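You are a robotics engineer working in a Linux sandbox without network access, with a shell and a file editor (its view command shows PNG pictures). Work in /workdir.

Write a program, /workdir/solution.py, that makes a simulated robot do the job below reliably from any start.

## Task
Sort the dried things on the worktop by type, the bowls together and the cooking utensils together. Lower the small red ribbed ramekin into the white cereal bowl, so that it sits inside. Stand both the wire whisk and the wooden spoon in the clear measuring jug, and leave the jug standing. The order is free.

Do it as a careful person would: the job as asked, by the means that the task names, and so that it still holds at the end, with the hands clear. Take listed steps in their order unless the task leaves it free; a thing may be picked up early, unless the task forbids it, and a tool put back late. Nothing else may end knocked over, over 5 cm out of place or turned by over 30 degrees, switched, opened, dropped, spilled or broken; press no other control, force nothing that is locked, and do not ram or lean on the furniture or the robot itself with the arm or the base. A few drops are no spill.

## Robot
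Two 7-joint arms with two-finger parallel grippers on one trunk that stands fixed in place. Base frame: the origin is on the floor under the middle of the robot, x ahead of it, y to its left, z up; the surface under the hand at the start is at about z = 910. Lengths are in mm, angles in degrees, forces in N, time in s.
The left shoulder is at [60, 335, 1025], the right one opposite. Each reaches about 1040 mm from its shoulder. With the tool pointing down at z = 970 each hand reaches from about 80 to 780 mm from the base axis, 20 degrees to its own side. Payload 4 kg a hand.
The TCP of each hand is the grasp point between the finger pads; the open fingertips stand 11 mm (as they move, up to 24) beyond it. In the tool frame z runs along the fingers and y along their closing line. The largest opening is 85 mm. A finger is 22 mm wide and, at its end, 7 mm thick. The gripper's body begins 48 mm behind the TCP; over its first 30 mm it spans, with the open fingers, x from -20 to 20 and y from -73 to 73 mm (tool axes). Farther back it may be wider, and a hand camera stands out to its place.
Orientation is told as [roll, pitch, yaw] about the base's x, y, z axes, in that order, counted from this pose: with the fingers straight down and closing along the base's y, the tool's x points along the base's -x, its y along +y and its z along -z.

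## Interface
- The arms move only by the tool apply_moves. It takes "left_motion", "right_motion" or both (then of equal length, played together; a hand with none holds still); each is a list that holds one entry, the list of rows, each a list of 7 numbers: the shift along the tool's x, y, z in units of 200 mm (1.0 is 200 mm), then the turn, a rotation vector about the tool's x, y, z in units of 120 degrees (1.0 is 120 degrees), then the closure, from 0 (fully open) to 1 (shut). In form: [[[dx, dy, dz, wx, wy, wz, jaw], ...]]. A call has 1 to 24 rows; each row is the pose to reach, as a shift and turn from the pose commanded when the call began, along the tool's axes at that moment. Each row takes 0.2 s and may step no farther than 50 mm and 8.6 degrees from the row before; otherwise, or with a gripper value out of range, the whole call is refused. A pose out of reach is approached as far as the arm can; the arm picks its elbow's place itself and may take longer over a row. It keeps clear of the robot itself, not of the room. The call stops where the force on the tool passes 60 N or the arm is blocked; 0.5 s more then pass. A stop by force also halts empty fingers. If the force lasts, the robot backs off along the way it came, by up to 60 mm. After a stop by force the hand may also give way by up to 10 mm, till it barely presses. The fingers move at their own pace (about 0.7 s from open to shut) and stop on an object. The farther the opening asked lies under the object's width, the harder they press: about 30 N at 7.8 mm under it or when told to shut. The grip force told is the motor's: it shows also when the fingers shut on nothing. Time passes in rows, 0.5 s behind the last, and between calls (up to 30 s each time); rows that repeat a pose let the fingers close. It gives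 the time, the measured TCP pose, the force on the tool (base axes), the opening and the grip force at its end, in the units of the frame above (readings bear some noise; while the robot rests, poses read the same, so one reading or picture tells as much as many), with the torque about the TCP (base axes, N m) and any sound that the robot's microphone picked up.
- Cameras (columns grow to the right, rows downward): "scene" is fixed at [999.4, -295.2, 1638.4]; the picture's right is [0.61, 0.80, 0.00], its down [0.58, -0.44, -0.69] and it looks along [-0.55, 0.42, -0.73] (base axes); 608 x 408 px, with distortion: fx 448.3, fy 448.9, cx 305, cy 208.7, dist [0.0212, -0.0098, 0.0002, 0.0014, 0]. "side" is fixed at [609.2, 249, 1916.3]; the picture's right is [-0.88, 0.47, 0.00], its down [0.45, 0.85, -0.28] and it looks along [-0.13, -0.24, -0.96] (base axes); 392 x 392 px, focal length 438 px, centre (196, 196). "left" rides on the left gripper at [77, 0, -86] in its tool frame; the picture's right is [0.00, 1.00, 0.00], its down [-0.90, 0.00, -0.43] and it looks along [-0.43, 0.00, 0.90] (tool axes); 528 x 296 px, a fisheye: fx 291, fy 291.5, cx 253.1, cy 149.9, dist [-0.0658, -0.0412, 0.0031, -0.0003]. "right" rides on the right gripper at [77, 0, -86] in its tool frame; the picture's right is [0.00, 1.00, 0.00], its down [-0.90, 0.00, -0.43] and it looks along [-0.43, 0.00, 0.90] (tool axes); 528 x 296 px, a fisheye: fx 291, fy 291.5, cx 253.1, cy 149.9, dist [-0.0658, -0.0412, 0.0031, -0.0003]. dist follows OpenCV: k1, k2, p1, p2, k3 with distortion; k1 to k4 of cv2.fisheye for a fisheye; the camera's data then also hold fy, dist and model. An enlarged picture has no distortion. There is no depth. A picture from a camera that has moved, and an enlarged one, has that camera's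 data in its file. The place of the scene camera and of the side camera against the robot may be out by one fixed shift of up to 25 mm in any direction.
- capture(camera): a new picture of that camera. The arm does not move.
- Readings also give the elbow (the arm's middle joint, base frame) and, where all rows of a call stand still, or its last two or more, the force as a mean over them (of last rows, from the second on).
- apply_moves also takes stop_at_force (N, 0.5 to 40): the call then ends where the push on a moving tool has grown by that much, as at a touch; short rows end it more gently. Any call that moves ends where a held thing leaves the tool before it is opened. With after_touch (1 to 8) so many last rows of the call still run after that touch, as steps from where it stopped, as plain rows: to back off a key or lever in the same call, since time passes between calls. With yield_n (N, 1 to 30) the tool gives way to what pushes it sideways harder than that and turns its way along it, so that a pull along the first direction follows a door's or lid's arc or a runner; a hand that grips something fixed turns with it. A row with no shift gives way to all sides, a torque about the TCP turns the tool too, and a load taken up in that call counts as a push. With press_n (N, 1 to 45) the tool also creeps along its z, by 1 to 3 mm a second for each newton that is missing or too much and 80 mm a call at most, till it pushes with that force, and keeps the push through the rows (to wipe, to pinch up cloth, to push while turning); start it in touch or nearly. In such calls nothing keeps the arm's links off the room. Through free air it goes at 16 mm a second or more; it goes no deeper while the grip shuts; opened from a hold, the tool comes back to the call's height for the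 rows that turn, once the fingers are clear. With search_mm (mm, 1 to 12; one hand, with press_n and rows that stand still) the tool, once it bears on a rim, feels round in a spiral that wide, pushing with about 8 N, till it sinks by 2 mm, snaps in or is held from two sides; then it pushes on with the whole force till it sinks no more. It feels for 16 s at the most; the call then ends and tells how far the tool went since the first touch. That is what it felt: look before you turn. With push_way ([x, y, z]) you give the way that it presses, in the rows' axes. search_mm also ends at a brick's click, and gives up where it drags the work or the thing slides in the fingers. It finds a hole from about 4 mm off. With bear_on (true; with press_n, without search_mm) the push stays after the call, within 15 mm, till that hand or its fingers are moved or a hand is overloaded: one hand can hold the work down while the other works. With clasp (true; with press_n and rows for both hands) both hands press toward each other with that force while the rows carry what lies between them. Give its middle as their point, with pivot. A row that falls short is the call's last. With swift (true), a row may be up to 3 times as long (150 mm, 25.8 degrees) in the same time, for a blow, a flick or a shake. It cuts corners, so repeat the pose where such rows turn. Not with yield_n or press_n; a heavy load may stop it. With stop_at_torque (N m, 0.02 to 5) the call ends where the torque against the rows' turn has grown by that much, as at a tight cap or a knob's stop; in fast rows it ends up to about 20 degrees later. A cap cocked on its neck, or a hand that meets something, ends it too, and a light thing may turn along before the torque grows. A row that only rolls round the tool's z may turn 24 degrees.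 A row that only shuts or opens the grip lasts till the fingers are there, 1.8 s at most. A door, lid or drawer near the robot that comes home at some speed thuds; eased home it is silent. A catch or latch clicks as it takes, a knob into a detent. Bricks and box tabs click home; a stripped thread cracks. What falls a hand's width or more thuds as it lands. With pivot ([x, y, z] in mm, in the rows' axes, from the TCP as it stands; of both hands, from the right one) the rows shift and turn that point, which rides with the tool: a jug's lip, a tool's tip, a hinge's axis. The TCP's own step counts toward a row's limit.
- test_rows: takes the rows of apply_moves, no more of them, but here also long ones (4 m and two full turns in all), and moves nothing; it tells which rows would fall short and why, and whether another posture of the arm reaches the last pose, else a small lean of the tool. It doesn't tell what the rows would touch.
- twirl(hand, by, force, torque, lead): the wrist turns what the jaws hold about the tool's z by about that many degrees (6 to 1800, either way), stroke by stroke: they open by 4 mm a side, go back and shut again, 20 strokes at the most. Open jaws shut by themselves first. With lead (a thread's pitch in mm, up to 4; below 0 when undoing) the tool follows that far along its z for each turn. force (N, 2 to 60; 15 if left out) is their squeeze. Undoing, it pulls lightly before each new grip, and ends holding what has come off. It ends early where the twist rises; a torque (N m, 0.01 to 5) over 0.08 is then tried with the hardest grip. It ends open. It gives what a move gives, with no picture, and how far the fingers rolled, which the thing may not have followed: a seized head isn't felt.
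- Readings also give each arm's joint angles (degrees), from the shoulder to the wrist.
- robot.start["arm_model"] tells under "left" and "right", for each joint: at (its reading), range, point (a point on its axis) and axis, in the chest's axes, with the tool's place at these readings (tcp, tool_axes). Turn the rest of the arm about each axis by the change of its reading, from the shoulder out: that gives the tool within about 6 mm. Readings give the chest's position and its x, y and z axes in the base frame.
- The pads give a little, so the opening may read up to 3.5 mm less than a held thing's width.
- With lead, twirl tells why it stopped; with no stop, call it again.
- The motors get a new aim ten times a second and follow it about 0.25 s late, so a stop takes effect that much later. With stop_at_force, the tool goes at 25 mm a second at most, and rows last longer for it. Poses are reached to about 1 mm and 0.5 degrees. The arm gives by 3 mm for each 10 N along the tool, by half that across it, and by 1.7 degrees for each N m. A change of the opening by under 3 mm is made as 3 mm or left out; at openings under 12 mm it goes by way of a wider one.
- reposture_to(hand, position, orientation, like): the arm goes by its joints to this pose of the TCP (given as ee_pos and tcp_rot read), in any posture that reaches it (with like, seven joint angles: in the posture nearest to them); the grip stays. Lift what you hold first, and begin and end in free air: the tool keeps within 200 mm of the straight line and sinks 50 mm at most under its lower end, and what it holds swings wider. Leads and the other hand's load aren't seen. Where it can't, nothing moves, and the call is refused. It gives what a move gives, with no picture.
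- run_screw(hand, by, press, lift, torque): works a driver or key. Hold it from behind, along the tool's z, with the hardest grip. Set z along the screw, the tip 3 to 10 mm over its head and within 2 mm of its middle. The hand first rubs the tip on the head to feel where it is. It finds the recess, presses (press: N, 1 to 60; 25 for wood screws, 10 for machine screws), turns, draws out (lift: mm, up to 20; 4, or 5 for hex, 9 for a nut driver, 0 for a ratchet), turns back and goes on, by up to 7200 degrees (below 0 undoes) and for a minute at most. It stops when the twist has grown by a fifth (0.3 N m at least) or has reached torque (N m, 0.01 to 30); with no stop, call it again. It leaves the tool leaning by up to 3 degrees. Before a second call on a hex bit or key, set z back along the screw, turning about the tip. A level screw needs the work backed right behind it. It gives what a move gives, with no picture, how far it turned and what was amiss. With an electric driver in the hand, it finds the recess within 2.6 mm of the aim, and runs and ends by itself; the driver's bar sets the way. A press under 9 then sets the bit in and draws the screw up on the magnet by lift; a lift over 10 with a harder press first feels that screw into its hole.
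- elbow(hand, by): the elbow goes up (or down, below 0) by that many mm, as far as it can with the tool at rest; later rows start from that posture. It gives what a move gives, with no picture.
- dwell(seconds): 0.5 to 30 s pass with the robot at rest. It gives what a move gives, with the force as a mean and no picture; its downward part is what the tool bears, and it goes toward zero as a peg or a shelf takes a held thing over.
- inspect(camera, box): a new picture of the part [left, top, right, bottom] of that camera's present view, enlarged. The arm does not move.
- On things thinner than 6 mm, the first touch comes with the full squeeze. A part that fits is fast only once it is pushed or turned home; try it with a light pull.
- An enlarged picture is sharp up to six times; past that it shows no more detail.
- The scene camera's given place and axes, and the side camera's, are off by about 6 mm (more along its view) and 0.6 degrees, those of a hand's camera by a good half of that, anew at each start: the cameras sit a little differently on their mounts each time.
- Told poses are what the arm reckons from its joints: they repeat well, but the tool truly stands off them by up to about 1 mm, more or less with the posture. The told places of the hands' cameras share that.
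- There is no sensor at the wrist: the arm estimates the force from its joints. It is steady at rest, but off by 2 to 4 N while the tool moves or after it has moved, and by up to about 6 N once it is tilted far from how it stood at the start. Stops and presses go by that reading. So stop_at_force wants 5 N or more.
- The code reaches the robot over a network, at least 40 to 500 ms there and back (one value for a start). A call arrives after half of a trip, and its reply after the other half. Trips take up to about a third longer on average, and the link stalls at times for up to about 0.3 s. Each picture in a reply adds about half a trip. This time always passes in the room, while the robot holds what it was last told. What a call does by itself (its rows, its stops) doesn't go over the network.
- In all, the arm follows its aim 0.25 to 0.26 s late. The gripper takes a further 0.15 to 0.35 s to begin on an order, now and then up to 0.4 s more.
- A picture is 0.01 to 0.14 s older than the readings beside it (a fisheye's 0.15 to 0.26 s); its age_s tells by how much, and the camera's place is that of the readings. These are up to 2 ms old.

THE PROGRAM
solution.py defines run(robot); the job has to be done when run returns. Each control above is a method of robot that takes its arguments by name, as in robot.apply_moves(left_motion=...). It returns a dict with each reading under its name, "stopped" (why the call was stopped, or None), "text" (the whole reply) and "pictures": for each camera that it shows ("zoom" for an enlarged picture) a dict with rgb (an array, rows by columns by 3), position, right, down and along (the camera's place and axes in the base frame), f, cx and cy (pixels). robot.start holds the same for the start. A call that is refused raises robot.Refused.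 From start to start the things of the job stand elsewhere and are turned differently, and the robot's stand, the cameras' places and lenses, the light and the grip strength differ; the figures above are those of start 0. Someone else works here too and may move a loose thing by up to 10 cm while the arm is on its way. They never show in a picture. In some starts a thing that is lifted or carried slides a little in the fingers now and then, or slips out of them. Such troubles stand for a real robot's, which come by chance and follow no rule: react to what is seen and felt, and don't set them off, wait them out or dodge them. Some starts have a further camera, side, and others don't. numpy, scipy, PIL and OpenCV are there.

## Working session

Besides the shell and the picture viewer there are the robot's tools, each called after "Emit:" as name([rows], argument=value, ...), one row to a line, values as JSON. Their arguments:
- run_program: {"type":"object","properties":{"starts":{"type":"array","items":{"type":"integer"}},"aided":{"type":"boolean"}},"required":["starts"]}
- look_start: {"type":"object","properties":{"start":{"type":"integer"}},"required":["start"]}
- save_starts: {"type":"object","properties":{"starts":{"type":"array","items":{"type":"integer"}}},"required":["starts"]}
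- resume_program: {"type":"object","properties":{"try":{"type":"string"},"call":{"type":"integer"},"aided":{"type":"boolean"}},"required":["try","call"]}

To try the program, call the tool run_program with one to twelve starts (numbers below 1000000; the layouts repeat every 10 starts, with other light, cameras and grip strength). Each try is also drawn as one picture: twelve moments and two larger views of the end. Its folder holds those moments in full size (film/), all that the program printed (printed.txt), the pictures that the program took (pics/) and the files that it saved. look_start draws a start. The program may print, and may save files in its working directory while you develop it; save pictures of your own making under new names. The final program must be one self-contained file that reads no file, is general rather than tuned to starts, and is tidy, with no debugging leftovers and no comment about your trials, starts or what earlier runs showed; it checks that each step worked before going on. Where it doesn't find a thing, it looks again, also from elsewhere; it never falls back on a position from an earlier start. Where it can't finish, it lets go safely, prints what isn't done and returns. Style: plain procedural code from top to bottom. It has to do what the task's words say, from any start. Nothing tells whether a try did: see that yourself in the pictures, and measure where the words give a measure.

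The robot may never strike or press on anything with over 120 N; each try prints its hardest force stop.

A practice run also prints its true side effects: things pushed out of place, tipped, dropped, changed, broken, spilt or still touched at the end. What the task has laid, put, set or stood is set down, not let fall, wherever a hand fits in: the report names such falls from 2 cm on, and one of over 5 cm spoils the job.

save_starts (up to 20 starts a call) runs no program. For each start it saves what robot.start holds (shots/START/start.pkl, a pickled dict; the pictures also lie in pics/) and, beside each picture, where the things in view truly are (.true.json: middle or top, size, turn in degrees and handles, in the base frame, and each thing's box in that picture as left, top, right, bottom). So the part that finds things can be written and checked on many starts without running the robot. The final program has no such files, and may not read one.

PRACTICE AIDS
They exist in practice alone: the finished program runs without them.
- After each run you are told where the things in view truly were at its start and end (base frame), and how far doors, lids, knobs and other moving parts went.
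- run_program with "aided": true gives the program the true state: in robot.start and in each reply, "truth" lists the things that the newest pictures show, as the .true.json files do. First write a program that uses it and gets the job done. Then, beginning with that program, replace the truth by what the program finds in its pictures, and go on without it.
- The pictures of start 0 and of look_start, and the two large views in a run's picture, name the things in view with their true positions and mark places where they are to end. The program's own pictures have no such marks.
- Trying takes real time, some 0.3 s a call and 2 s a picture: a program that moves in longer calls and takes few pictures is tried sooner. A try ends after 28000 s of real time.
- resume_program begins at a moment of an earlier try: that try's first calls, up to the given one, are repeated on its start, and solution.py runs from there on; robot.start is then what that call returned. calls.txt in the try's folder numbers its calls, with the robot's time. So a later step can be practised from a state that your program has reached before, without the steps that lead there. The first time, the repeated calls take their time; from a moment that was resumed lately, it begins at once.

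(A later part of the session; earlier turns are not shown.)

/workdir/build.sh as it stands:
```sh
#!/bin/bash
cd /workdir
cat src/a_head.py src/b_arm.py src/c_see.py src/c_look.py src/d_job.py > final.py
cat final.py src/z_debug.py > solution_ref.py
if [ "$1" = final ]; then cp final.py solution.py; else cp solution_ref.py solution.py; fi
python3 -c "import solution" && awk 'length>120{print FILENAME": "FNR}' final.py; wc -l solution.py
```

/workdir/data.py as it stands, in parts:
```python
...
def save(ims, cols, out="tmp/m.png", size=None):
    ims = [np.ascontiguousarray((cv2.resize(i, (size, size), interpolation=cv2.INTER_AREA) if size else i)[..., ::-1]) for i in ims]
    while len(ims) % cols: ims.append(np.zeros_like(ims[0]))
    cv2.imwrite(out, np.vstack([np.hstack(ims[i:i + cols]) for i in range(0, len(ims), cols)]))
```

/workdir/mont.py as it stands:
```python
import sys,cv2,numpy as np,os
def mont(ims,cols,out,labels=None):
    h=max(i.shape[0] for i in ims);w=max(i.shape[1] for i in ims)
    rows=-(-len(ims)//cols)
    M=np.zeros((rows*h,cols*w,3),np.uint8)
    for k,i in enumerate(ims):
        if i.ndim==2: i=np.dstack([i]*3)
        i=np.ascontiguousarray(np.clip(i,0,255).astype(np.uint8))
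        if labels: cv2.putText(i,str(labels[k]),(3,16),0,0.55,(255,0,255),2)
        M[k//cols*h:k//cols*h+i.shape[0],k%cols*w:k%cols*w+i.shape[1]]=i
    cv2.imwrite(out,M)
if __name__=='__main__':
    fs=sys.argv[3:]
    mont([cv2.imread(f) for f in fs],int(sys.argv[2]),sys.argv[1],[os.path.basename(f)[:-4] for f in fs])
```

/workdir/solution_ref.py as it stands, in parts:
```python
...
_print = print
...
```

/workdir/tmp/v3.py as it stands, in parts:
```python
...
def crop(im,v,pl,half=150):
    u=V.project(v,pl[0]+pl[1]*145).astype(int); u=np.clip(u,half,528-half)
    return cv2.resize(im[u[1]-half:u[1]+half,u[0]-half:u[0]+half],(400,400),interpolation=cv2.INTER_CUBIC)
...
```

Emit:
run_program(starts=[100,101,102,103,104,105,106,107,108,109,212,316])

```text
start 100: the program ran to its end; ended at 251 s after 85 calls; force stops 0; side effects: none; picture: runs/012_start100/film.png
truly, at the start (base frame, mm): ramekin middle [486.0, 213.0, 933.0], turned -26.0 degrees; cereal bowl middle [747.0, 211.0, 944.0], turned -73.0 degrees; whisk middle [375.0, -59.0, 937.0], turned 172.0 degrees; measuring jug top [737.0, -44.0, 914.0], turned -86.0 degrees; wooden spoon middle [457.0, 94.0, 918.0], turned -4.0 degrees; measuring jug middle [738.0, -59.0, 982.0], turned -86.0 degrees
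truly, at the end (base frame, mm): ramekin middle [747.0, 212.0, 949.0], turned -23.0 degrees; cereal bowl middle [747.0, 211.0, 944.0], turned -73.0 degrees; whisk middle [705.0, -23.0, 1038.0], turned -45.0 degrees; measuring jug top [741.0, -42.0, 914.0], turned -87.0 degrees; wooden spoon middle [787.0, -22.0, 1060.0], turned -154.0 degrees
truly, parts that move: soap pump slides from 0 (shut) to 13 (open) mm: -0 at the start, -0 to -0 on the way, -0 at the end; top left unit drawer slides from 0 (shut) to 555 (open) mm: 0 at the start, 0 to 0 on the way, 0 at the end; second left unit drawer slides from 0 (shut) to 555 (open) mm: 0 at the start, 0 to 0 on the way, 0 at the end; crockery cupboard door turns from 0 (shut) to 108 (open) degrees: 0 at the start, 0 to 0 on the way, 0 at the end; tap spout turns from 0 (shut) to 60 (open) degrees: 0 at the start, 0 to 0 on the way, 0 at the end

start 101: the program ran to its end; ended at 256 s after 96 calls; force stops 0; side effects: none; picture: runs/012_start101/film.png
truly, at the start (base frame, mm): ramekin middle [338.0, 134.0, 933.0], turned 62.0 degrees; cereal bowl middle [682.0, 82.0, 944.0], turned 149.0 degrees; whisk middle [430.0, -187.0, 937.0], turned 0.0 degrees; measuring jug top [756.0, -149.0, 914.0], turned -44.0 degrees; wooden spoon middle [440.0, -67.0, 918.0], turned 0.0 degrees
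truly, at the end (base frame, mm): ramekin middle [682.0, 82.0, 949.0], turned 76.0 degrees; cereal bowl middle [682.0, 82.0, 944.0], turned 149.0 degrees; whisk middle [723.0, -122.0, 1033.0], turned -48.0 degrees; measuring jug top [762.0, -148.0, 914.0], turned -44.0 degrees; wooden spoon middle [812.0, -143.0, 1058.0], turned -170.0 degrees
truly, parts that move: soap pump slides from 0 (shut) to 13 (open) mm: -0 at the start, -0 to -0 on the way, -0 at the end; top left unit drawer slides from 0 (shut) to 555 (open) mm: 0 at the start, 0 to 0 on the way, 0 at the end; crockery cupboard door turns from 0 (shut) to 108 (open) degrees: 0 at the start, 0 to 0 on the way, 0 at the end; tap spout turns from 0 (shut) to 60 (open) degrees: 0 at the start, 0 to 0 on the way, 0 at the end

start 102: the program ran to its end; ended at 257 s after 86 calls; force stops 0; side effects: none; picture: runs/012_start102/film.png
truly, at the start (base frame, mm): ramekin middle [400.0, 201.0, 933.0], turned -91.0 degrees; cereal bowl middle [861.0, 158.0, 944.0], turned 168.0 degrees; whisk middle [537.0, -82.0, 937.0], turned -172.0 degrees; measuring jug top [807.0, -126.0, 914.0], turned 49.0 degrees; wooden spoon middle [399.0, 51.0, 918.0], turned 170.0 degrees
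truly, at the end (base frame, mm): ramekin middle [862.0, 158.0, 949.0], turned -146.0 degrees; cereal bowl middle [861.0, 158.0, 944.0], turned 168.0 degrees; whisk middle [780.0, -100.0, 1038.0], turned -60.0 degrees; measuring jug top [808.0, -127.0, 914.0], turned 50.0 degrees; wooden spoon middle [854.0, -105.0, 1060.0], turned -165.0 degrees
truly, parts that move: soap pump slides from 0 (shut) to 13 (open) mm: -0 at the start, -0 to -0 on the way, -0 at the end; top left unit drawer slides from 0 (shut) to 555 (open) mm: 0 at the start, 0 to 0 on the way, 0 at the end; second left unit drawer slides from 0 (shut) to 555 (open) mm: 0 at the start, 0 to 0 on the way, 0 at the end; spray bottle trigger turns from 0 (shut) to 20 (open) degrees: -0 at the start, -0 to -0 on the way, -0 at the end; crockery cupboard door turns from 0 (shut) to 108 (open) degrees: 0 at the start, 0 to 0 on the way, 0 at the end; tap spout turns from 0 (shut) to 60 (open) degrees: 0 at the start, 0 to 0 on the way, 0 at the end

start 103: the program ran to its end; ended at 336 s after 109 calls; force stops 0; side effects: none; picture: runs/012_start103/film.png
truly, at the start (base frame, mm): ramekin middle [579.0, 174.0, 933.0], turned -47.0 degrees; cereal bowl middle [831.0, 196.0, 944.0], turned 161.0 degrees; whisk middle [447.0, -58.0, 937.0], turned -13.0 degrees; measuring jug top [762.0, -107.0, 914.0], turned 50.0 degrees; wooden spoon middle [386.0, 45.0, 918.0], turned -178.0 degrees; checked tea towel middle [599.0, 546.0, 911.0], its own corners [[264.0, 780.0, 911.0], [268.0, 317.0, 912.0], [930.0, 309.0, 911.0], [925.0, 771.0, 911.0]], 100% lying open; measuring jug middle [771.0, -96.0, 982.0], turned 50.0 degrees
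truly, at the end (base frame, mm): ramekin middle [833.0, 197.0, 949.0], turned -46.0 degrees; cereal bowl middle [831.0, 196.0, 944.0], turned 161.0 degrees; whisk middle [730.0, -84.0, 1038.0], turned -53.0 degrees; measuring jug top [762.0, -107.0, 914.0], turned 50.0 degrees; wooden spoon middle [809.0, -89.0, 1060.0], turned -159.0 degrees
truly, parts that move: soap pump slides from 0 (shut) to 13 (open) mm: -0 at the start, -0 to -0 on the way, -0 at the end; top left unit drawer slides from 0 (shut) to 555 (open) mm: 0 at the start, 0 to 0 on the way, 0 at the end; second left unit drawer slides from 0 (shut) to 555 (open) mm: 0 at the start, 0 to 0 on the way, 0 at the end; spray bottle trigger turns from 0 (shut) to 20 (open) degrees: -0 at the start, -0 to -0 on the way, -0 at the end; crockery cupboard door turns from 0 (shut) to 108 (open) degrees: 0 at the start, 0 to 0 on the way, 0 at the end; tap spout turns from 0 (shut) to 60 (open) degrees: 0 at the start, 0 to 0 on the way, 0 at the end
Starting afresh: stopped in row 6 (right hand): the held thing left the tool; the commanded pose is now the measured one

start 104: the program ran to its end; ended at 596 s after 192 calls; force stops 0; side effects: none; picture: runs/012_start104/film.png
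truly, at the start (base frame, mm): ramekin middle [498.0, 197.0, 933.0], turned -154.0 degrees; cereal bowl middle [686.0, 112.0, 944.0], turned -156.0 degrees; whisk middle [390.0, -135.0, 937.0], turned -2.0 degrees; measuring jug top [804.0, -110.0, 914.0], turned 178.0 degrees; wooden spoon middle [418.0, 61.0, 918.0], turned -9.0 degrees
truly, at the end (base frame, mm): ramekin middle [687.0, 113.0, 949.0], turned -156.0 degrees; cereal bowl middle [686.0, 112.0, 944.0], turned -157.0 degrees; whisk middle [775.0, -83.0, 1039.0], turned -60.0 degrees; measuring jug top [805.0, -110.0, 914.0], turned 178.0 degrees; wooden spoon middle [866.0, -113.0, 1057.0], turned 161.0 degrees
truly, parts that move: soap pump slides from 0 (shut) to 13 (open) mm: -0 at the start, -0 to -0 on the way, -0 at the end; top left unit drawer slides from 0 (shut) to 555 (open) mm: 0 at the start, 0 to 0 on the way, 0 at the end; crockery cupboard door turns from 0 (shut) to 108 (open) degrees: 0 at the start, 0 to 0 on the way, 0 at the end; tap spout turns from 0 (shut) to 60 (open) degrees: 0 at the start, 0 to 0 on the way, 0 at the end
Starting afresh: the whisk has slid too far in the fingers
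Starting afresh: the whisk has slid too far in the fingers
Starting afresh: the whisk has slid too far in the fingers

start 105: the program ran to its end; ended at 250 s after 93 calls; force stops 0; side effects: none; picture: runs/012_start105/film.png
truly, at the start (base frame, mm): ramekin middle [551.0, -20.0, 933.0], turned -34.0 degrees; cereal bowl middle [754.0, 128.0, 944.0], turned -13.0 degrees; whisk middle [430.0, -170.0, 937.0], turned 0.0 degrees; measuring jug top [754.0, -85.0, 914.0], turned -143.0 degrees; wooden spoon middle [377.0, 95.0, 918.0], turned -89.0 degrees
truly, at the end (base frame, mm): ramekin middle [755.0, 129.0, 949.0], turned -60.0 degrees; cereal bowl middle [754.0, 128.0, 944.0], turned -12.0 degrees; whisk middle [724.0, -61.0, 1037.0], turned -49.0 degrees; measuring jug top [754.0, -85.0, 914.0], turned -144.0 degrees; wooden spoon middle [805.0, -60.0, 1059.0], turned -154.0 degrees
truly, parts that move: soap pump slides from 0 (shut) to 13 (open) mm: -0 at the start, -0 to -0 on the way, -0 at the end; spray bottle trigger turns from 0 (shut) to 20 (open) degrees: -0 at the start, -0 to -0 on the way, -0 at the end; top left unit drawer slides from 0 (shut) to 555 (open) mm: 0 at the start, 0 to 0 on the way, 0 at the end; crockery cupboard door turns from 0 (shut) to 108 (open) degrees: 0 at the start, 0 to 0 on the way, 0 at the end; tap spout turns from 0 (shut) to 60 (open) degrees: 0 at the start, 0 to 0 on the way, 0 at the end

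start 106: the program ran to its end; ended at 253 s after 86 calls; force stops 0; side effects: none; picture: runs/012_start106/film.png
truly, at the start (base frame, mm): ramekin middle [409.0, -2.0, 933.0], turned 153.0 degrees; cereal bowl middle [638.0, 92.0, 944.0], turned 56.0 degrees; whisk middle [480.0, -219.0, 937.0], turned 0.0 degrees; measuring jug top [886.0, -33.0, 914.0], turned 93.0 degrees; wooden spoon middle [405.0, -149.0, 918.0], turned 1.0 degrees
truly, at the end (base frame, mm): ramekin middle [637.0, 92.0, 949.0], turned 176.0 degrees; cereal bowl middle [638.0, 92.0, 944.0], turned 56.0 degrees; whisk middle [863.0, -5.0, 1038.0], turned -59.0 degrees; measuring jug top [890.0, -32.0, 914.0], turned 94.0 degrees; wooden spoon middle [937.0, -16.0, 1058.0], turned -162.0 degrees
truly, parts that move: top left unit drawer slides from 0 (shut) to 555 (open) mm: 0 at the start, 0 to 0 on the way, 0 at the end; crockery cupboard door turns from 0 (shut) to 108 (open) degrees: 0 at the start, 0 to 0 on the way, 0 at the end; soap pump slides from 0 (shut) to 13 (open) mm: -0 at the start, -0 to -0 on the way, -0 at the end; spray bottle trigger turns from 0 (shut) to 20 (open) degrees: -0 at the start, -0 to -0 on the way, -0 at the end; tap spout turns from 0 (shut) to 60 (open) degrees: 0 at the start, 0 to 0 on the way, 0 at the end

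start 107: the program ran to its end; ended at 317 s after 106 calls; force stops 0; side effects: none; picture: runs/012_start107/film.png
truly, at the start (base frame, mm): ramekin middle [559.0, 114.0, 933.0], turned -6.0 degrees; cereal bowl middle [786.0, 83.0, 944.0], turned 89.0 degrees; whisk middle [430.0, -234.0, 937.0], turned 0.0 degrees; measuring jug top [792.0, -178.0, 914.0], turned -141.0 degrees; wooden spoon middle [573.0, -38.0, 918.0], turned -2.0 degrees; checked tea towel middle [599.0, 446.0, 911.0], its own corners [[264.0, 680.0, 911.0], [268.0, 217.0, 912.0], [930.0, 209.0, 911.0], [925.0, 671.0, 911.0]], 100% lying open; top left unit drawer middle [525.0, 430.0, 788.0], slid to 0.0 (shut 0.0, open 555.0)
truly, at the end (base frame, mm): ramekin middle [792.0, 90.0, 949.0], turned -11.0 degrees; cereal bowl middle [787.0, 85.0, 944.0], turned 90.0 degrees; whisk middle [774.0, -146.0, 1037.0], turned -66.0 degrees; measuring jug top [796.0, -177.0, 914.0], turned -140.0 degrees; wooden spoon middle [842.0, -139.0, 1055.0], turned -136.0 degrees; checked tea towel middle [599.0, 446.0, 911.0], its own corners [[264.0, 680.0, 911.0], [268.0, 217.0, 912.0], [930.0, 209.0, 911.0], [925.0, 671.0, 911.0]], 100% lying open
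truly, parts that move: top left unit drawer slides from 0 (shut) to 555 (open) mm: 0 at the start, 0 to 0 on the way, 0 at the end; soap pump slides from 0 (shut) to 13 (open) mm: -0 at the start, -0 to -0 on the way, -0 at the end; second left unit drawer slides from 0 (shut) to 555 (open) mm: 0 at the start, 0 to 0 on the way, 0 at the end; spray bottle trigger turns from 0 (shut) to 20 (open) degrees: -0 at the start, -0 to -0 on the way, -0 at the end; food waste caddy lid turns from 0 (shut) to 108 (open) degrees: -0 at the start, -0 to -0 on the way, -0 at the end; tap spout turns from 0 (shut) to 60 (open) degrees: 0 at the start, 0 to 0 on the way, 0 at the end
Starting afresh: the fingers met something on their way round the ramekin

start 108: the program ran to its end; ended at 262 s after 87 calls; force stops 0; side effects: none; picture: runs/012_start108/film.png
truly, at the start (base frame, mm): ramekin middle [542.0, 33.0, 933.0], turned 82.0 degrees; cereal bowl middle [786.0, 170.0, 944.0], turned 79.0 degrees; whisk middle [464.0, -163.0, 937.0], turned -18.0 degrees; measuring jug top [756.0, -90.0, 914.0], turned 40.0 degrees; wooden spoon middle [393.0, 104.0, 918.0], turned 105.0 degrees
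truly, at the end (base frame, mm): ramekin middle [787.0, 173.0, 949.0], turned 99.0 degrees; cereal bowl middle [786.0, 170.0, 944.0], turned 79.0 degrees; whisk middle [728.0, -66.0, 1037.0], turned -50.0 degrees; measuring jug top [756.0, -90.0, 914.0], turned 40.0 degrees; wooden spoon middle [804.0, -74.0, 1061.0], turned -165.0 degrees; checked tea towel middle [549.0, 496.0, 911.0], its own corners [[214.0, 730.0, 911.0], [218.0, 267.0, 912.0], [880.0, 259.0, 911.0], [875.0, 721.0, 911.0]], 100% lying open
truly, parts that move: soap pump slides from 0 (shut) to 13 (open) mm: -0 at the start, -0 to -0 on the way, -0 at the end; spray bottle trigger turns from 0 (shut) to 20 (open) degrees: -0 at the start, -0 to -0 on the way, -0 at the end; tap spout turns from 0 (shut) to 60 (open) degrees: 0 at the start, 0 to 0 on the way, 0 at the end

start 109: the program ran to its end; ended at 256 s after 85 calls; force stops 0; side effects: none; picture: runs/012_start109/film.png
truly, at the start (base frame, mm): ramekin middle [321.0, 195.0, 933.0], turned -56.0 degrees; cereal bowl middle [604.0, 135.0, 944.0], turned 26.0 degrees; whisk middle [479.0, -121.0, 937.0], turned 177.0 degrees; measuring jug top [793.0, -66.0, 914.0], turned -19.0 degrees; wooden spoon middle [440.0, -20.0, 918.0], turned 0.0 degrees; checked tea towel middle [599.0, 496.0, 911.0], its own corners [[264.0, 730.0, 911.0], [268.0, 267.0, 912.0], [930.0, 259.0, 911.0], [925.0, 721.0, 911.0]], 100% lying open
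truly, at the end (base frame, mm): ramekin middle [606.0, 137.0, 949.0], turned -48.0 degrees; cereal bowl middle [604.0, 135.0, 944.0], turned 25.0 degrees; whisk middle [763.0, -42.0, 1037.0], turned -50.0 degrees; measuring jug top [793.0, -66.0, 914.0], turned -19.0 degrees; wooden spoon middle [840.0, -48.0, 1060.0], turned -162.0 degrees
truly, parts that move: soap pump slides from 0 (shut) to 13 (open) mm: -0 at the start, -0 to -0 on the way, -0 at the end; top left unit drawer slides from 0 (shut) to 555 (open) mm: 0 at the start, 0 to 0 on the way, 0 at the end; crockery cupboard door turns from 0 (shut) to 108 (open) degrees: 0 at the start, 0 to 0 on the way, 0 at the end; tap spout turns from 0 (shut) to 60 (open) degrees: 0 at the start, 0 to 0 on the way, 0 at the end

start 212: the program ran to its end; ended at 249 s after 93 calls; force stops 0; side effects: none; picture: runs/012_start212/film.png
truly, at the start (base frame, mm): ramekin middle [400.0, 201.0, 933.0], turned -91.0 degrees; cereal bowl middle [861.0, 158.0, 944.0], turned 168.0 degrees; whisk middle [537.0, -82.0, 937.0], turned -172.0 degrees; measuring jug top [807.0, -126.0, 914.0], turned 49.0 degrees; wooden spoon middle [399.0, 51.0, 918.0], turned 170.0 degrees
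truly, at the end (base frame, mm): ramekin middle [861.0, 159.0, 949.0], turned -147.0 degrees; cereal bowl middle [861.0, 158.0, 944.0], turned 168.0 degrees; whisk middle [788.0, -96.0, 1037.0], turned -66.0 degrees; measuring jug top [809.0, -126.0, 914.0], turned 49.0 degrees; wooden spoon middle [854.0, -103.0, 1060.0], turned -165.0 degrees
truly, parts that move: soap pump slides from 0 (shut) to 13 (open) mm: -0 at the start, -0 to -0 on the way, -0 at the end; top left unit drawer slides from 0 (shut) to 555 (open) mm: 0 at the start, 0 to 0 on the way, 0 at the end; second left unit drawer slides from 0 (shut) to 555 (open) mm: 0 at the start, 0 to 0 on the way, 0 at the end; spray bottle trigger turns from 0 (shut) to 20 (open) degrees: -0 at the start, -0 to -0 on the way, -0 at the end; crockery cupboard door turns from 0 (shut) to 108 (open) degrees: 0 at the start, 0 to 0 on the way, 0 at the end; tap spout turns from 0 (shut) to 60 (open) degrees: 0 at the start, 0 to 0 on the way, 0 at the end

start 316: the program ran to its end; ended at 393 s after 130 calls; force stops 0; side effects: none; picture: runs/012_start316/film.png
truly, at the start (base frame, mm): ramekin middle [409.0, -2.0, 933.0], turned 153.0 degrees; cereal bowl middle [638.0, 92.0, 944.0], turned 56.0 degrees; whisk middle [480.0, -219.0, 937.0], turned 0.0 degrees; measuring jug top [886.0, -33.0, 914.0], turned 93.0 degrees; wooden spoon middle [405.0, -149.0, 918.0], turned 1.0 degrees
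truly, at the end (base frame, mm): ramekin middle [641.0, 94.0, 949.0], turned 176.0 degrees; cereal bowl middle [639.0, 93.0, 944.0], turned 56.0 degrees; whisk middle [852.0, -10.0, 1037.0], turned -52.0 degrees; measuring jug top [886.0, -33.0, 914.0], turned 93.0 degrees; wooden spoon middle [932.0, -13.0, 1060.0], turned -161.0 degrees
truly, parts that move: top left unit drawer slides from 0 (shut) to 555 (open) mm: 0 at the start, 0 to 0 on the way, 0 at the end; crockery cupboard door turns from 0 (shut) to 108 (open) degrees: 0 at the start, 0 to 0 on the way, 0 at the end; soap pump slides from 0 (shut) to 13 (open) mm: -0 at the start, -0 to -0 on the way, -0 at the end; spray bottle trigger turns from 0 (shut) to 20 (open) degrees: -0 at the start, -0 to -0 on the way, -0 at the end; tap spout turns from 0 (shut) to 60 (open) degrees: 0 at the start, 0 to 0 on the way, 0 at the end
Starting afresh: stopped in row 5 (right hand): the held thing left the tool; the commanded pose is now the measured one
Starting afresh: stopped in row 5 (right hand): the held thing left the tool; the commanded pose is now the measured one
```

```bash
cd /workdir && cp solution.py tmp/final_012.py && python3 - <<'E'
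from PIL import Image
import glob
ims=[]
for d in sorted(glob.glob('runs/012_*')):
    f=sorted(glob.glob(d+'/film/*.png'))[-1]
    im=Image.open(f).convert('RGB'); w,h=im.size
    ims.append(im.crop((int(w*.1),int(h*.3),int(w*.75),h)).resize((395,286)))
M=Image.new('RGB',(395*4,286*3))
for i,im in enumerate(ims): M.paste(im,(395*(i%4),286*(i//4)))
M.save('tmp/ends.png')
E
ls runs/012_start104/pics | wc -l; ls runs/012_start104/pics | head -8; ./build.sh
```

```text
124
000_left.json
000_left.png
000_right.json
000_right.png
000_scene.json
000_scene.png
000_side.json
000_side.png
989 solution.py
```

View /workdir/tmp/ends.png

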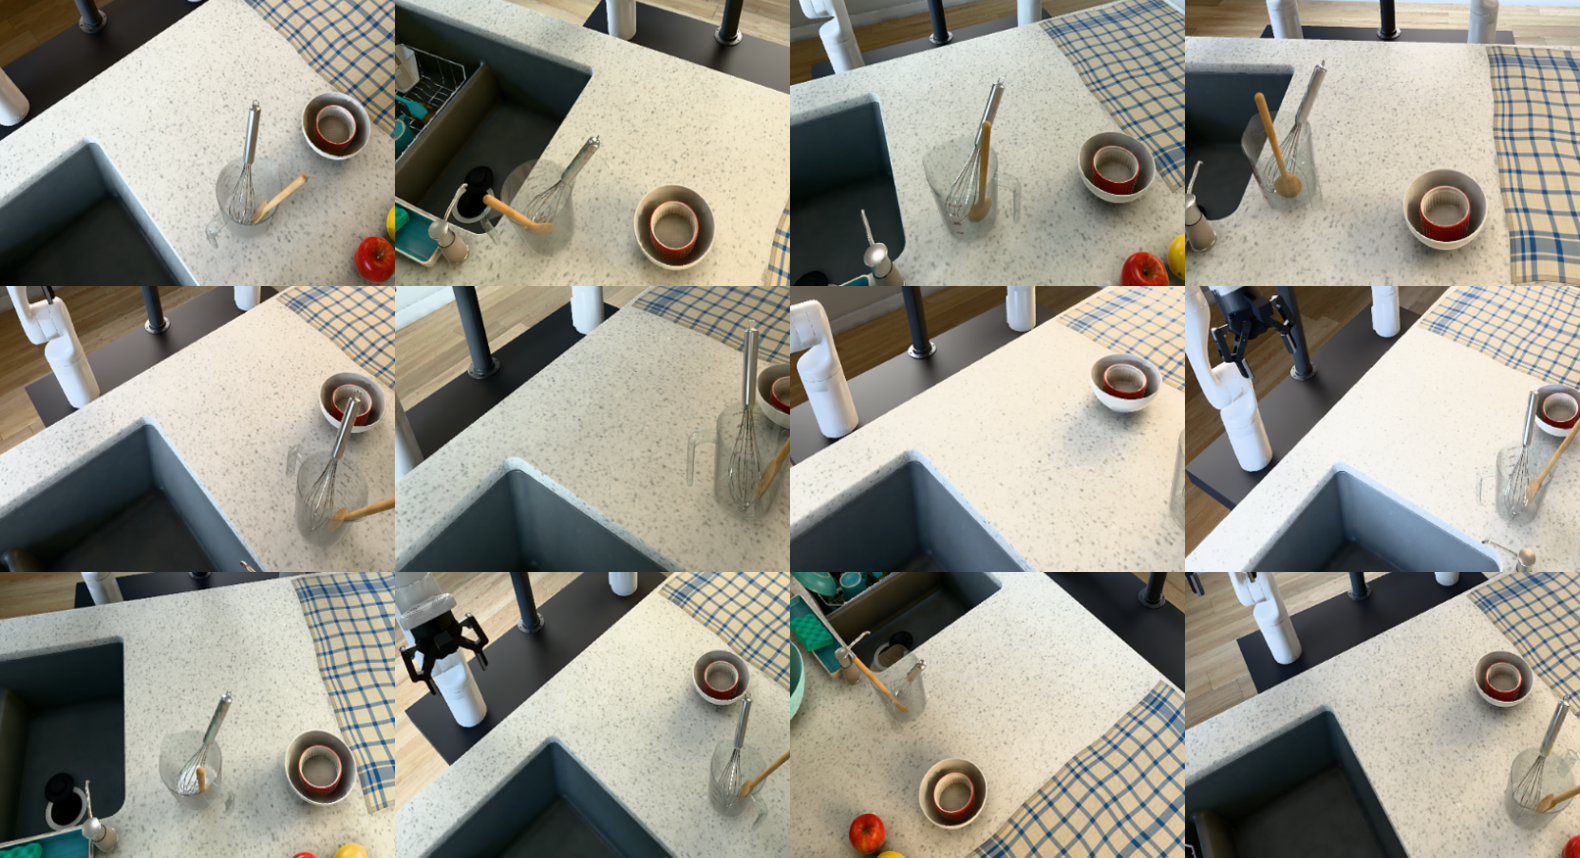

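Emit:
run_program(starts=[104,107], aided=true)

```text
start 104: the program ran to its end; ended at 353 s after 121 calls; force stops 0; side effects: none; picture: runs/013_start104/film.png
truly, at the start (base frame, mm): ramekin middle [498.0, 197.0, 933.0], turned -154.0 degrees; cereal bowl middle [686.0, 112.0, 944.0], turned -156.0 degrees; whisk middle [390.0, -135.0, 937.0], turned -2.0 degrees; measuring jug top [804.0, -110.0, 914.0], turned 178.0 degrees; wooden spoon middle [418.0, 61.0, 918.0], turned -9.0 degrees
truly, at the end (base frame, mm): ramekin middle [687.0, 113.0, 949.0], turned -157.0 degrees; cereal bowl middle [686.0, 112.0, 944.0], turned -156.0 degrees; whisk middle [780.0, -82.0, 1038.0], turned -59.0 degrees; measuring jug top [808.0, -108.0, 914.0], turned 178.0 degrees; wooden spoon middle [860.0, -95.0, 1057.0], turned -169.0 degrees
truly, parts that move: soap pump slides from 0 (shut) to 13 (open) mm: -0 at the start, -0 to -0 on the way, -0 at the end; top left unit drawer slides from 0 (shut) to 555 (open) mm: 0 at the start, 0 to 0 on the way, 0 at the end; crockery cupboard door turns from 0 (shut) to 108 (open) degrees: 0 at the start, 0 to 0 on the way, 0 at the end; tap spout turns from 0 (shut) to 60 (open) degrees: 0 at the start, 0 to 0 on the way, 0 at the end
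Starting afresh: the whisk has slid too far in the fingers

start 107: the program ran to its end; ended at 258 s after 89 calls; force stops 0; side effects: none; picture: runs/013_start107/film.png
truly, at the start (base frame, mm): ramekin middle [559.0, 114.0, 933.0], turned -6.0 degrees; cereal bowl middle [786.0, 83.0, 944.0], turned 89.0 degrees; whisk middle [430.0, -234.0, 937.0], turned 0.0 degrees; measuring jug top [792.0, -178.0, 914.0], turned -141.0 degrees; wooden spoon middle [573.0, -38.0, 918.0], turned -2.0 degrees; checked tea towel middle [599.0, 446.0, 911.0], its own corners [[264.0, 680.0, 911.0], [268.0, 217.0, 912.0], [930.0, 209.0, 911.0], [925.0, 671.0, 911.0]], 100% lying open; top left unit drawer middle [525.0, 430.0, 788.0], slid to 0.0 (shut 0.0, open 555.0)
truly, at the end (base frame, mm): ramekin middle [792.0, 89.0, 949.0], turned -16.0 degrees; cereal bowl middle [788.0, 84.0, 944.0], turned 90.0 degrees; whisk middle [768.0, -147.0, 1038.0], turned -66.0 degrees; measuring jug top [795.0, -176.0, 914.0], turned -141.0 degrees; wooden spoon middle [835.0, -141.0, 1043.0], turned -163.0 degrees; checked tea towel middle [599.0, 446.0, 911.0], its own corners [[264.0, 680.0, 911.0], [268.0, 217.0, 912.0], [930.0, 209.0, 911.0], [925.0, 671.0, 911.0]], 100% lying open
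truly, parts that move: top left unit drawer slides from 0 (shut) to 555 (open) mm: 0 at the start, 0 to 0 on the way, 0 at the end; soap pump slides from 0 (shut) to 13 (open) mm: -0 at the start, -0 to -0 on the way, -0 at the end; second left unit drawer slides from 0 (shut) to 555 (open) mm: 0 at the start, 0 to 0 on the way, 0 at the end; spray bottle trigger turns from 0 (shut) to 20 (open) degrees: -0 at the start, -0 to -0 on the way, -0 at the end; food waste caddy lid turns from 0 (shut) to 108 (open) degrees: -0 at the start, -0 to -0 on the way, -0 at the end; tap spout turns from 0 (shut) to 60 (open) degrees: 0 at the start, 0 to 0 on the way, 0 at the end
```

```bash
cd /workdir && grep -n "whisk\|PRINT" runs/013_start104/log.txt | cut -c1-190; python3 troubles.py runs/013_* | cut -c1-1200; echo; head -32 runs/013_start107/log.txt | cut -c1-190; sed -n 8,30p runs/012_start107/calls.txt | tr '\n' ';'
```

```text
9:  22.4 FIT 3 survey whisk 4 0.57/0.41 [530.0, -136.0, 938.0] [-1.0, 0.01, -0.06] err [-4.0, 5.0, -2.0] 1.3
60: 157.7 FIT 17 look_again whisk 1 0.62/0.34 [542.0, -143.0, 940.0] [-1.0, 0.03, -0.07] err [8.0, -1.0, -0.0] 0.3
61: 157.7 FIT 18 look_again whisk 1 0.61/0.34 [532.0, -144.0, 940.0] [-1.0, 0.04, -0.07] err [-1.0, -3.0, -0.0] 0.3
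63: 162.4 FIT 19 look_again whisk 1 0.53/0.34 [534.0, -141.0, 940.0] [-1.0, 0.02, -0.07] err [0.0, 1.0, -0.0] 0.7
73: 195.8 FIT 22 watch upright whisk 1 0.48/0.45 [650.0, -153.0, 1156.0] [-0.25, -0.08, 0.97] err [28.0, 12.0, 54.0] 14.9
74: 195.8 PRINT Starting afresh: the whisk has slid too far in the fingers
89: 249.7 FIT 26 survey whisk 4 0.56/0.42 [531.0, -139.0, 940.0] [-1.0, 0.01, -0.07] err [-2.0, 4.0, -0.0] 1.2
93: 270.6 FIT 27 look_again whisk 1 0.62/0.34 [534.0, -143.0, 940.0] [-1.0, 0.02, -0.07] err [1.0, 1.0, -0.0] 0.7
95: 273.1 FIT 28 look_again whisk 1 0.52/0.35 [534.0, -144.0, 940.0] [-1.0, 0.03, -0.07] err [1.0, -0.0, -0.0] 0.3
104: 306.6 FIT 30 watch upright whisk 1 0.50/0.47 [659.0, -151.0, 1155.0] [-0.24, -0.07, 0.97] err [32.0, 13.0, 53.0] 14.1
107: 309.7 FIT 32 watch upright whisk 1 0.52/0.27 [749.0, -124.0, 1068.0] [0.25, 0.07, 0.96] err [-2.0, 1.0, 13.0] 0.5
110: 311.9 FIT 34 watch upright whisk 1 0.51/0.29 [796.0, -110.0, 1083.0] [0.01, 0.01, 1.0] err [-5.0, 1.0, 1.0] 0.5
122: 344.0 FIT 36 check_jug upright whisk 2 0.51/0.39 [811.0, -152.0, 915.0] [-0.21, 0.49, 0.85] err [15.0, -2.0, 1.0] 5.8
runs/013_start104 grip 29.2   6 held ramekin centre in tool [-6. 40. 30.] tilt 1|  11 held spoon grip pt [ 8.  1. 19.] pivot -2|  13 held spoon grip pt [ 9.  0. 18.] pivot -1|  20 held whisk grip pt [2. 1. 9.] pivot -9|  29 held whisk grip pt [3. 0. 8.] pivot -8|  31 held whisk grip pt [3. 1. 7.] pivot -9|  33 held whisk grip pt [3. 1. 8.] pivot -10
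runs/013_start107 grip 26.6   6 held ramekin centre in tool [-13.  40.  27.] tilt 2|  11 held spoon grip pt [ 3.  0. 19.] pivot -2|  12 held spoon grip pt [ 4.  0. 19.] pivot -2|  13 held spoon grip pt [ 3.  1. 18.] pivot -1|  19 held whisk grip pt [-3.  1.  8.] pivot -9|  21 held whisk grip pt [-4.  0.  8.] pivot -9|  22 held whisk grip pt [-3.  1.  8.] pivot -9

   0.0 repos right t=9.4 [354.3, -126.8, 1282.4] [34, -13, -3, 81, 3, 81, -18] op 85.2 0.3  
   9.4 repos left t=16.1 [353.9, 127.5, 1282.3] [36, -13, -1, 82, 4, 81, -19] op 85.2 0.0  
  16.1 repos right t=19.2 [600.8, -131.5, 1279.6] [26, 8, 5, 71, 1, 58, -9] op 85.2 0.0  
  19.2 repos left t=22.1 [599.7, 131.8, 1279.9] [22, 8, 1, 71, 2, 59, -9] op 85.2 0.0  
  22.1 FIT 3 survey bowl 4 0.66/0.40 [786.0, 88.0, 910.0] [0.0, 0.0, 1.0] err [0.0, 5.0, 0.0] 0.0
  22.1 FIT 3 survey jug 4 0.55/0.35 [790.0, -174.0, 910.0] [0.0, 0.0, 1.0] err [-2.0, 4.0, 0.0] 0.0
  22.1 FIT 3 survey ramekin 4 0.65/0.28 [558.0, 117.0, 910.0] [0.0, 0.0, 1.0] err [-1.0, 3.0, 0.0] 0.0
  22.1 FIT 3 survey spoon 4 0.77/0.45 [725.0, -38.0, 917.0] [-1.0, 0.04, 0.0] err [2.0, 5.0, 1.0] 0.3
  22.1 FIT 3 survey whisk 4 0.59/0.46 [572.0, -232.0, 940.0] [-1.0, -0.01, -0.07] err [-2.0, 4.0, -0.0] 0.7
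  22.1 repos right t=41.7 [339.2, -390.0, 1269.8] [-11, -20, 2, 86, 0, 87, 1] op 85.2 0.0  
  41.7 repos left t=44.5 [560.7, 160.7, 1159.6] [16, 3, 0, 96, -8, 42, 12] op 85.2 0.1  
  44.5 apply left t=45.9 [560.7, 161.9, 1079.7] [15, 6, 0, 108, -11, 27, 17] op 85.2 0.0  
  45.9 FIT 4 look_again ramekin 1 0.71/0.24 [560.0, 116.0, 910.0] [0.0, 0.0, 1.0] err [0.0, 2.0, 0.0] 0.0
  45.9 apply left t=47.7 [561.7, 160.9, 1014.7] [12, 11, -4, 115, -18, 15, 25] op 40.3 0.0  
  47.7 FIT 5 look_again ramekin 1 0.61/0.23 [560.0, 116.0, 910.0] [0.0, 0.0, 1.0] err [1.0, 2.0, 0.0] 0.0
  47.7 apply left t=49.1 [563.5, 159.5, 1014.5] [13, 11, -3, 115, -17, 15, 23] op 40.3 0.0  
  49.1 apply left t=52.0 [562.8, 159.7, 959.2] [4, 18, -14, 121, -22, 3, 29] op 40.3 0.0  
  52.0 apply left t=53.5 [562.9, 159.7, 959.9] [4, 18, -14, 121, -22, 3, 29] op 8.7 27.0  
  53.5 apply left t=57.8 [785.3, 132.6, 1048.4] [16, 36, 4, 68, -10, 36, 12] op 8.4 27.1  
  57.8 repos right t=63.6 [535.1, -151.2, 1258.7] [51, -8, 53, 118, -90, 43, 99] op 85.2 0.1  
  63.6 FIT 6 look_again bowl 1 0.63/0.41 [781.0, 87.0, 910.0] [0.0, 0.0, 1.0] err [-5.0, 4.0, 0.0] 0.0
  63.6 FIT 7 watch upright ramekin 1 0.68/0.36 [774.0, 93.0, 1001.0] [0.01, -0.01, 1.0] err [-5.0, 0.0, 4.0] 0.9
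  63.6 apply left t=65.6 [797.4, 128.2, 1047.8] [16, 38, 4, 66, -11, 36, 11] op 8.4 26.5  
  65.6 apply left t=69.8 [796.0, 126.5, 979.5] [15, 41, 2, 74, -11, 25, 13] op 8.4 26.4 stopped in row 9 (left hand): the force on the tool changed by as much as w 
  69.8 apply left t=71.1 [796.4, 128.3, 978.7] [15, 41, 2, 74, -11, 25, 13] op 16.4 0.1  
  71.1 apply left t=72.8 [796.3, 128.2, 1067.7] [16, 37, 4, 64, -10, 39, 11] op 16.7 0.1  
  72.8 apply left t=74.7 [796.5, 128.5, 1068.0] [16, 37, 4, 64, -10, 39, 11] op 85.2 0.0  
  74.7 FIT 8 look_again ramekin 1 0.70/0.22 [789.0, 88.0, 925.0] [0.0, 0.0, 1.0] err [-3.0, -1.0, -1.0] 0.0
  74.7 repos left t=78.5 [339.5, 389.8, 1269.8] [-10, -20, 2, 86, 0, 87, 1] op 85.2 0.0  
  78.5 repos right t=84.0 [545.3, -31.2, 1136.0] [31, 40, 0, 31, 0, 109, 146] op 85.2 0.1  
  84.0 apply right t=85.3 [544.4, -31.2, 1055.7] [31, 37, -2, 52, 1, 91, 146] op 85.2 0.0  
  85.3 FIT 9 look_again spoon 1 0.62/0.37 [727.0, -44.0, 917.0] [-1.0, 0.04, 0.0] err [4.0, -1.0, 1.0] 0.3
8 22.0 s inspect;9 47.5 s reposture_to;10 49.6 s reposture_to;11 50.9 s apply_moves;12 51.2 s inspect;13 53.3 s apply_moves;14 53.6 s inspect;15 54.8 s apply_moves;16 58.0 s apply_moves;17 60.3 s apply_moves;18 62.0 s apply_moves;19 65.4 s reposture_to;20 68.4 s reposture_to;21 68.6 s inspect;22 69.0 s inspect;23 71.5 s reposture_to;24 73.7 s reposture_to;25 73.9 s inspect;26 74.3 s inspect;27 97.7 s reposture_to;28 100.1 s reposture_to;29 101.4 s apply_moves;30 101.6 s inspect;
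```

```bash
cd /workdir && cat showp.py | head -40; python3 showp.py runs/013_start104 700 2 22 30
```

```text
import pickle, sys, cv2, numpy as np
from mont import mont
def load(d):
    P = pickle.load(open(d + "/pics.pkl", "rb"))
    for p in P:
        p["rgb"] = cv2.imdecode(p["jpg"], 1)
    return P
if __name__ == "__main__":
    d = sys.argv[1]; size = int(sys.argv[2]); cols = int(sys.argv[3])
    P = load(d)
    idx = [int(a) for a in sys.argv[4:]] or range(len(P))
    ims = []
    for i in idx:
        im = cv2.resize(P[i]["rgb"], (size, size), interpolation=cv2.INTER_AREA)
        im = np.ascontiguousarray(im[..., ::-1])
        cv2.putText(im, f"{i} {P[i]['name']}", (3, 14), 0, 0.5, (0, 0, 255), 1)
        ims.append(im)
    while len(ims) % cols: ims.append(np.zeros_like(ims[0]))
    cv2.imwrite("tmp/m.png", np.vstack([np.hstack(ims[i:i + cols]) for i in range(0, len(ims), cols)]))
```

View /workdir/tmp/m.png

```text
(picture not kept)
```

```bash
cd /workdir && cat > tmp/probe.py <<'E'

def run(robot):
    s = robot.start
    _print({k: s[k] for k in s if k.startswith("left") or k == "stopped"})
    r = robot.capture(camera="left")
    _print([t for t in r["truth"] if t["name"] == "ramekin"])
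    robot.inspect(camera="left", box=[120, 30, 386, 296])
E
cat solution_ref.py tmp/probe.py > solution.py
```

```text
(no output)
```

Emit:
resume_program(try="012_start107", call=16, aided=true)

```text
start 107: the program ran to its end; ended at 59 s after 2 calls; force stops 0; side effects: ramekin is still touched; picture: runs/014_start107/film.png
truly, at the start (base frame, mm): ramekin middle [559.0, 114.0, 933.0], turned -6.0 degrees; cereal bowl middle [786.0, 83.0, 944.0], turned 89.0 degrees; whisk middle [430.0, -234.0, 937.0], turned 0.0 degrees; measuring jug top [792.0, -178.0, 914.0], turned -141.0 degrees; wooden spoon middle [573.0, -38.0, 918.0], turned -2.0 degrees; checked tea towel middle [599.0, 446.0, 911.0], its own corners [[264.0, 680.0, 911.0], [268.0, 217.0, 912.0], [930.0, 209.0, 911.0], [925.0, 671.0, 911.0]], 100% lying open; top left unit drawer middle [525.0, 430.0, 788.0], slid to 0.0 (shut 0.0, open 555.0)
truly, at the end (base frame, mm): ramekin middle [506.0, 126.0, 933.0], turned -5.0 degrees; cereal bowl middle [786.0, 83.0, 944.0], turned 89.0 degrees; whisk middle [430.0, -234.0, 937.0], turned 0.0 degrees; measuring jug top [792.0, -178.0, 914.0], turned -141.0 degrees; wooden spoon middle [573.0, -38.0, 918.0], turned -2.0 degrees; checked tea towel middle [599.0, 446.0, 911.0], its own corners [[264.0, 680.0, 911.0], [268.0, 217.0, 912.0], [930.0, 209.0, 911.0], [925.0, 671.0, 911.0]], 100% lying open; measuring jug middle [781.0, -187.0, 982.0], turned -141.0 degrees; lemon middle [965.0, 61.0, 938.0], turned -60.0 degrees
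truly, parts that move: top left unit drawer slides from 0 (shut) to 555 (open) mm: 0 at the start, 0 to 0 on the way, 0 at the end; soap pump slides from 0 (shut) to 13 (open) mm: -0 at the start, -0 to -0 on the way, -0 at the end; second left unit drawer slides from 0 (shut) to 555 (open) mm: 0 at the start, 0 to 0 on the way, 0 at the end
{'stopped': "stopped in row 6 (left hand): the force on the tool changed by as much as was asked; the commanded pose now lies on the row's line, as far along as the tool got", 'left_ee_pos': [564.5, 160.5, 966.1], 'left_tcp_rot': [0.1, 40.7, 156.8], 'left_force': [-0.8, 1.0, 0.9], 'left_torque': [-0.18, -0.25, 0.05], 'left_opening': 40.0, 'left_grip_force': 0.0, 'left_joint angles': [4.9, 16.7, -12.9, 120.4, -21.6, 3.1, 28.4], 'left_elbow': [179.0, 325.1, 1428.0], "left joints allow a turn about the tool's z of": [240.0, -260.0]}
[{'name': 'ramekin', 'centre': [506.0, 126.0, 933.0], 'size': [90.0, 88.0, 46.0], 'yaw': -5.0, 'tilt': 0, 'foot_top_z': [910.0, 956.0]}]
```

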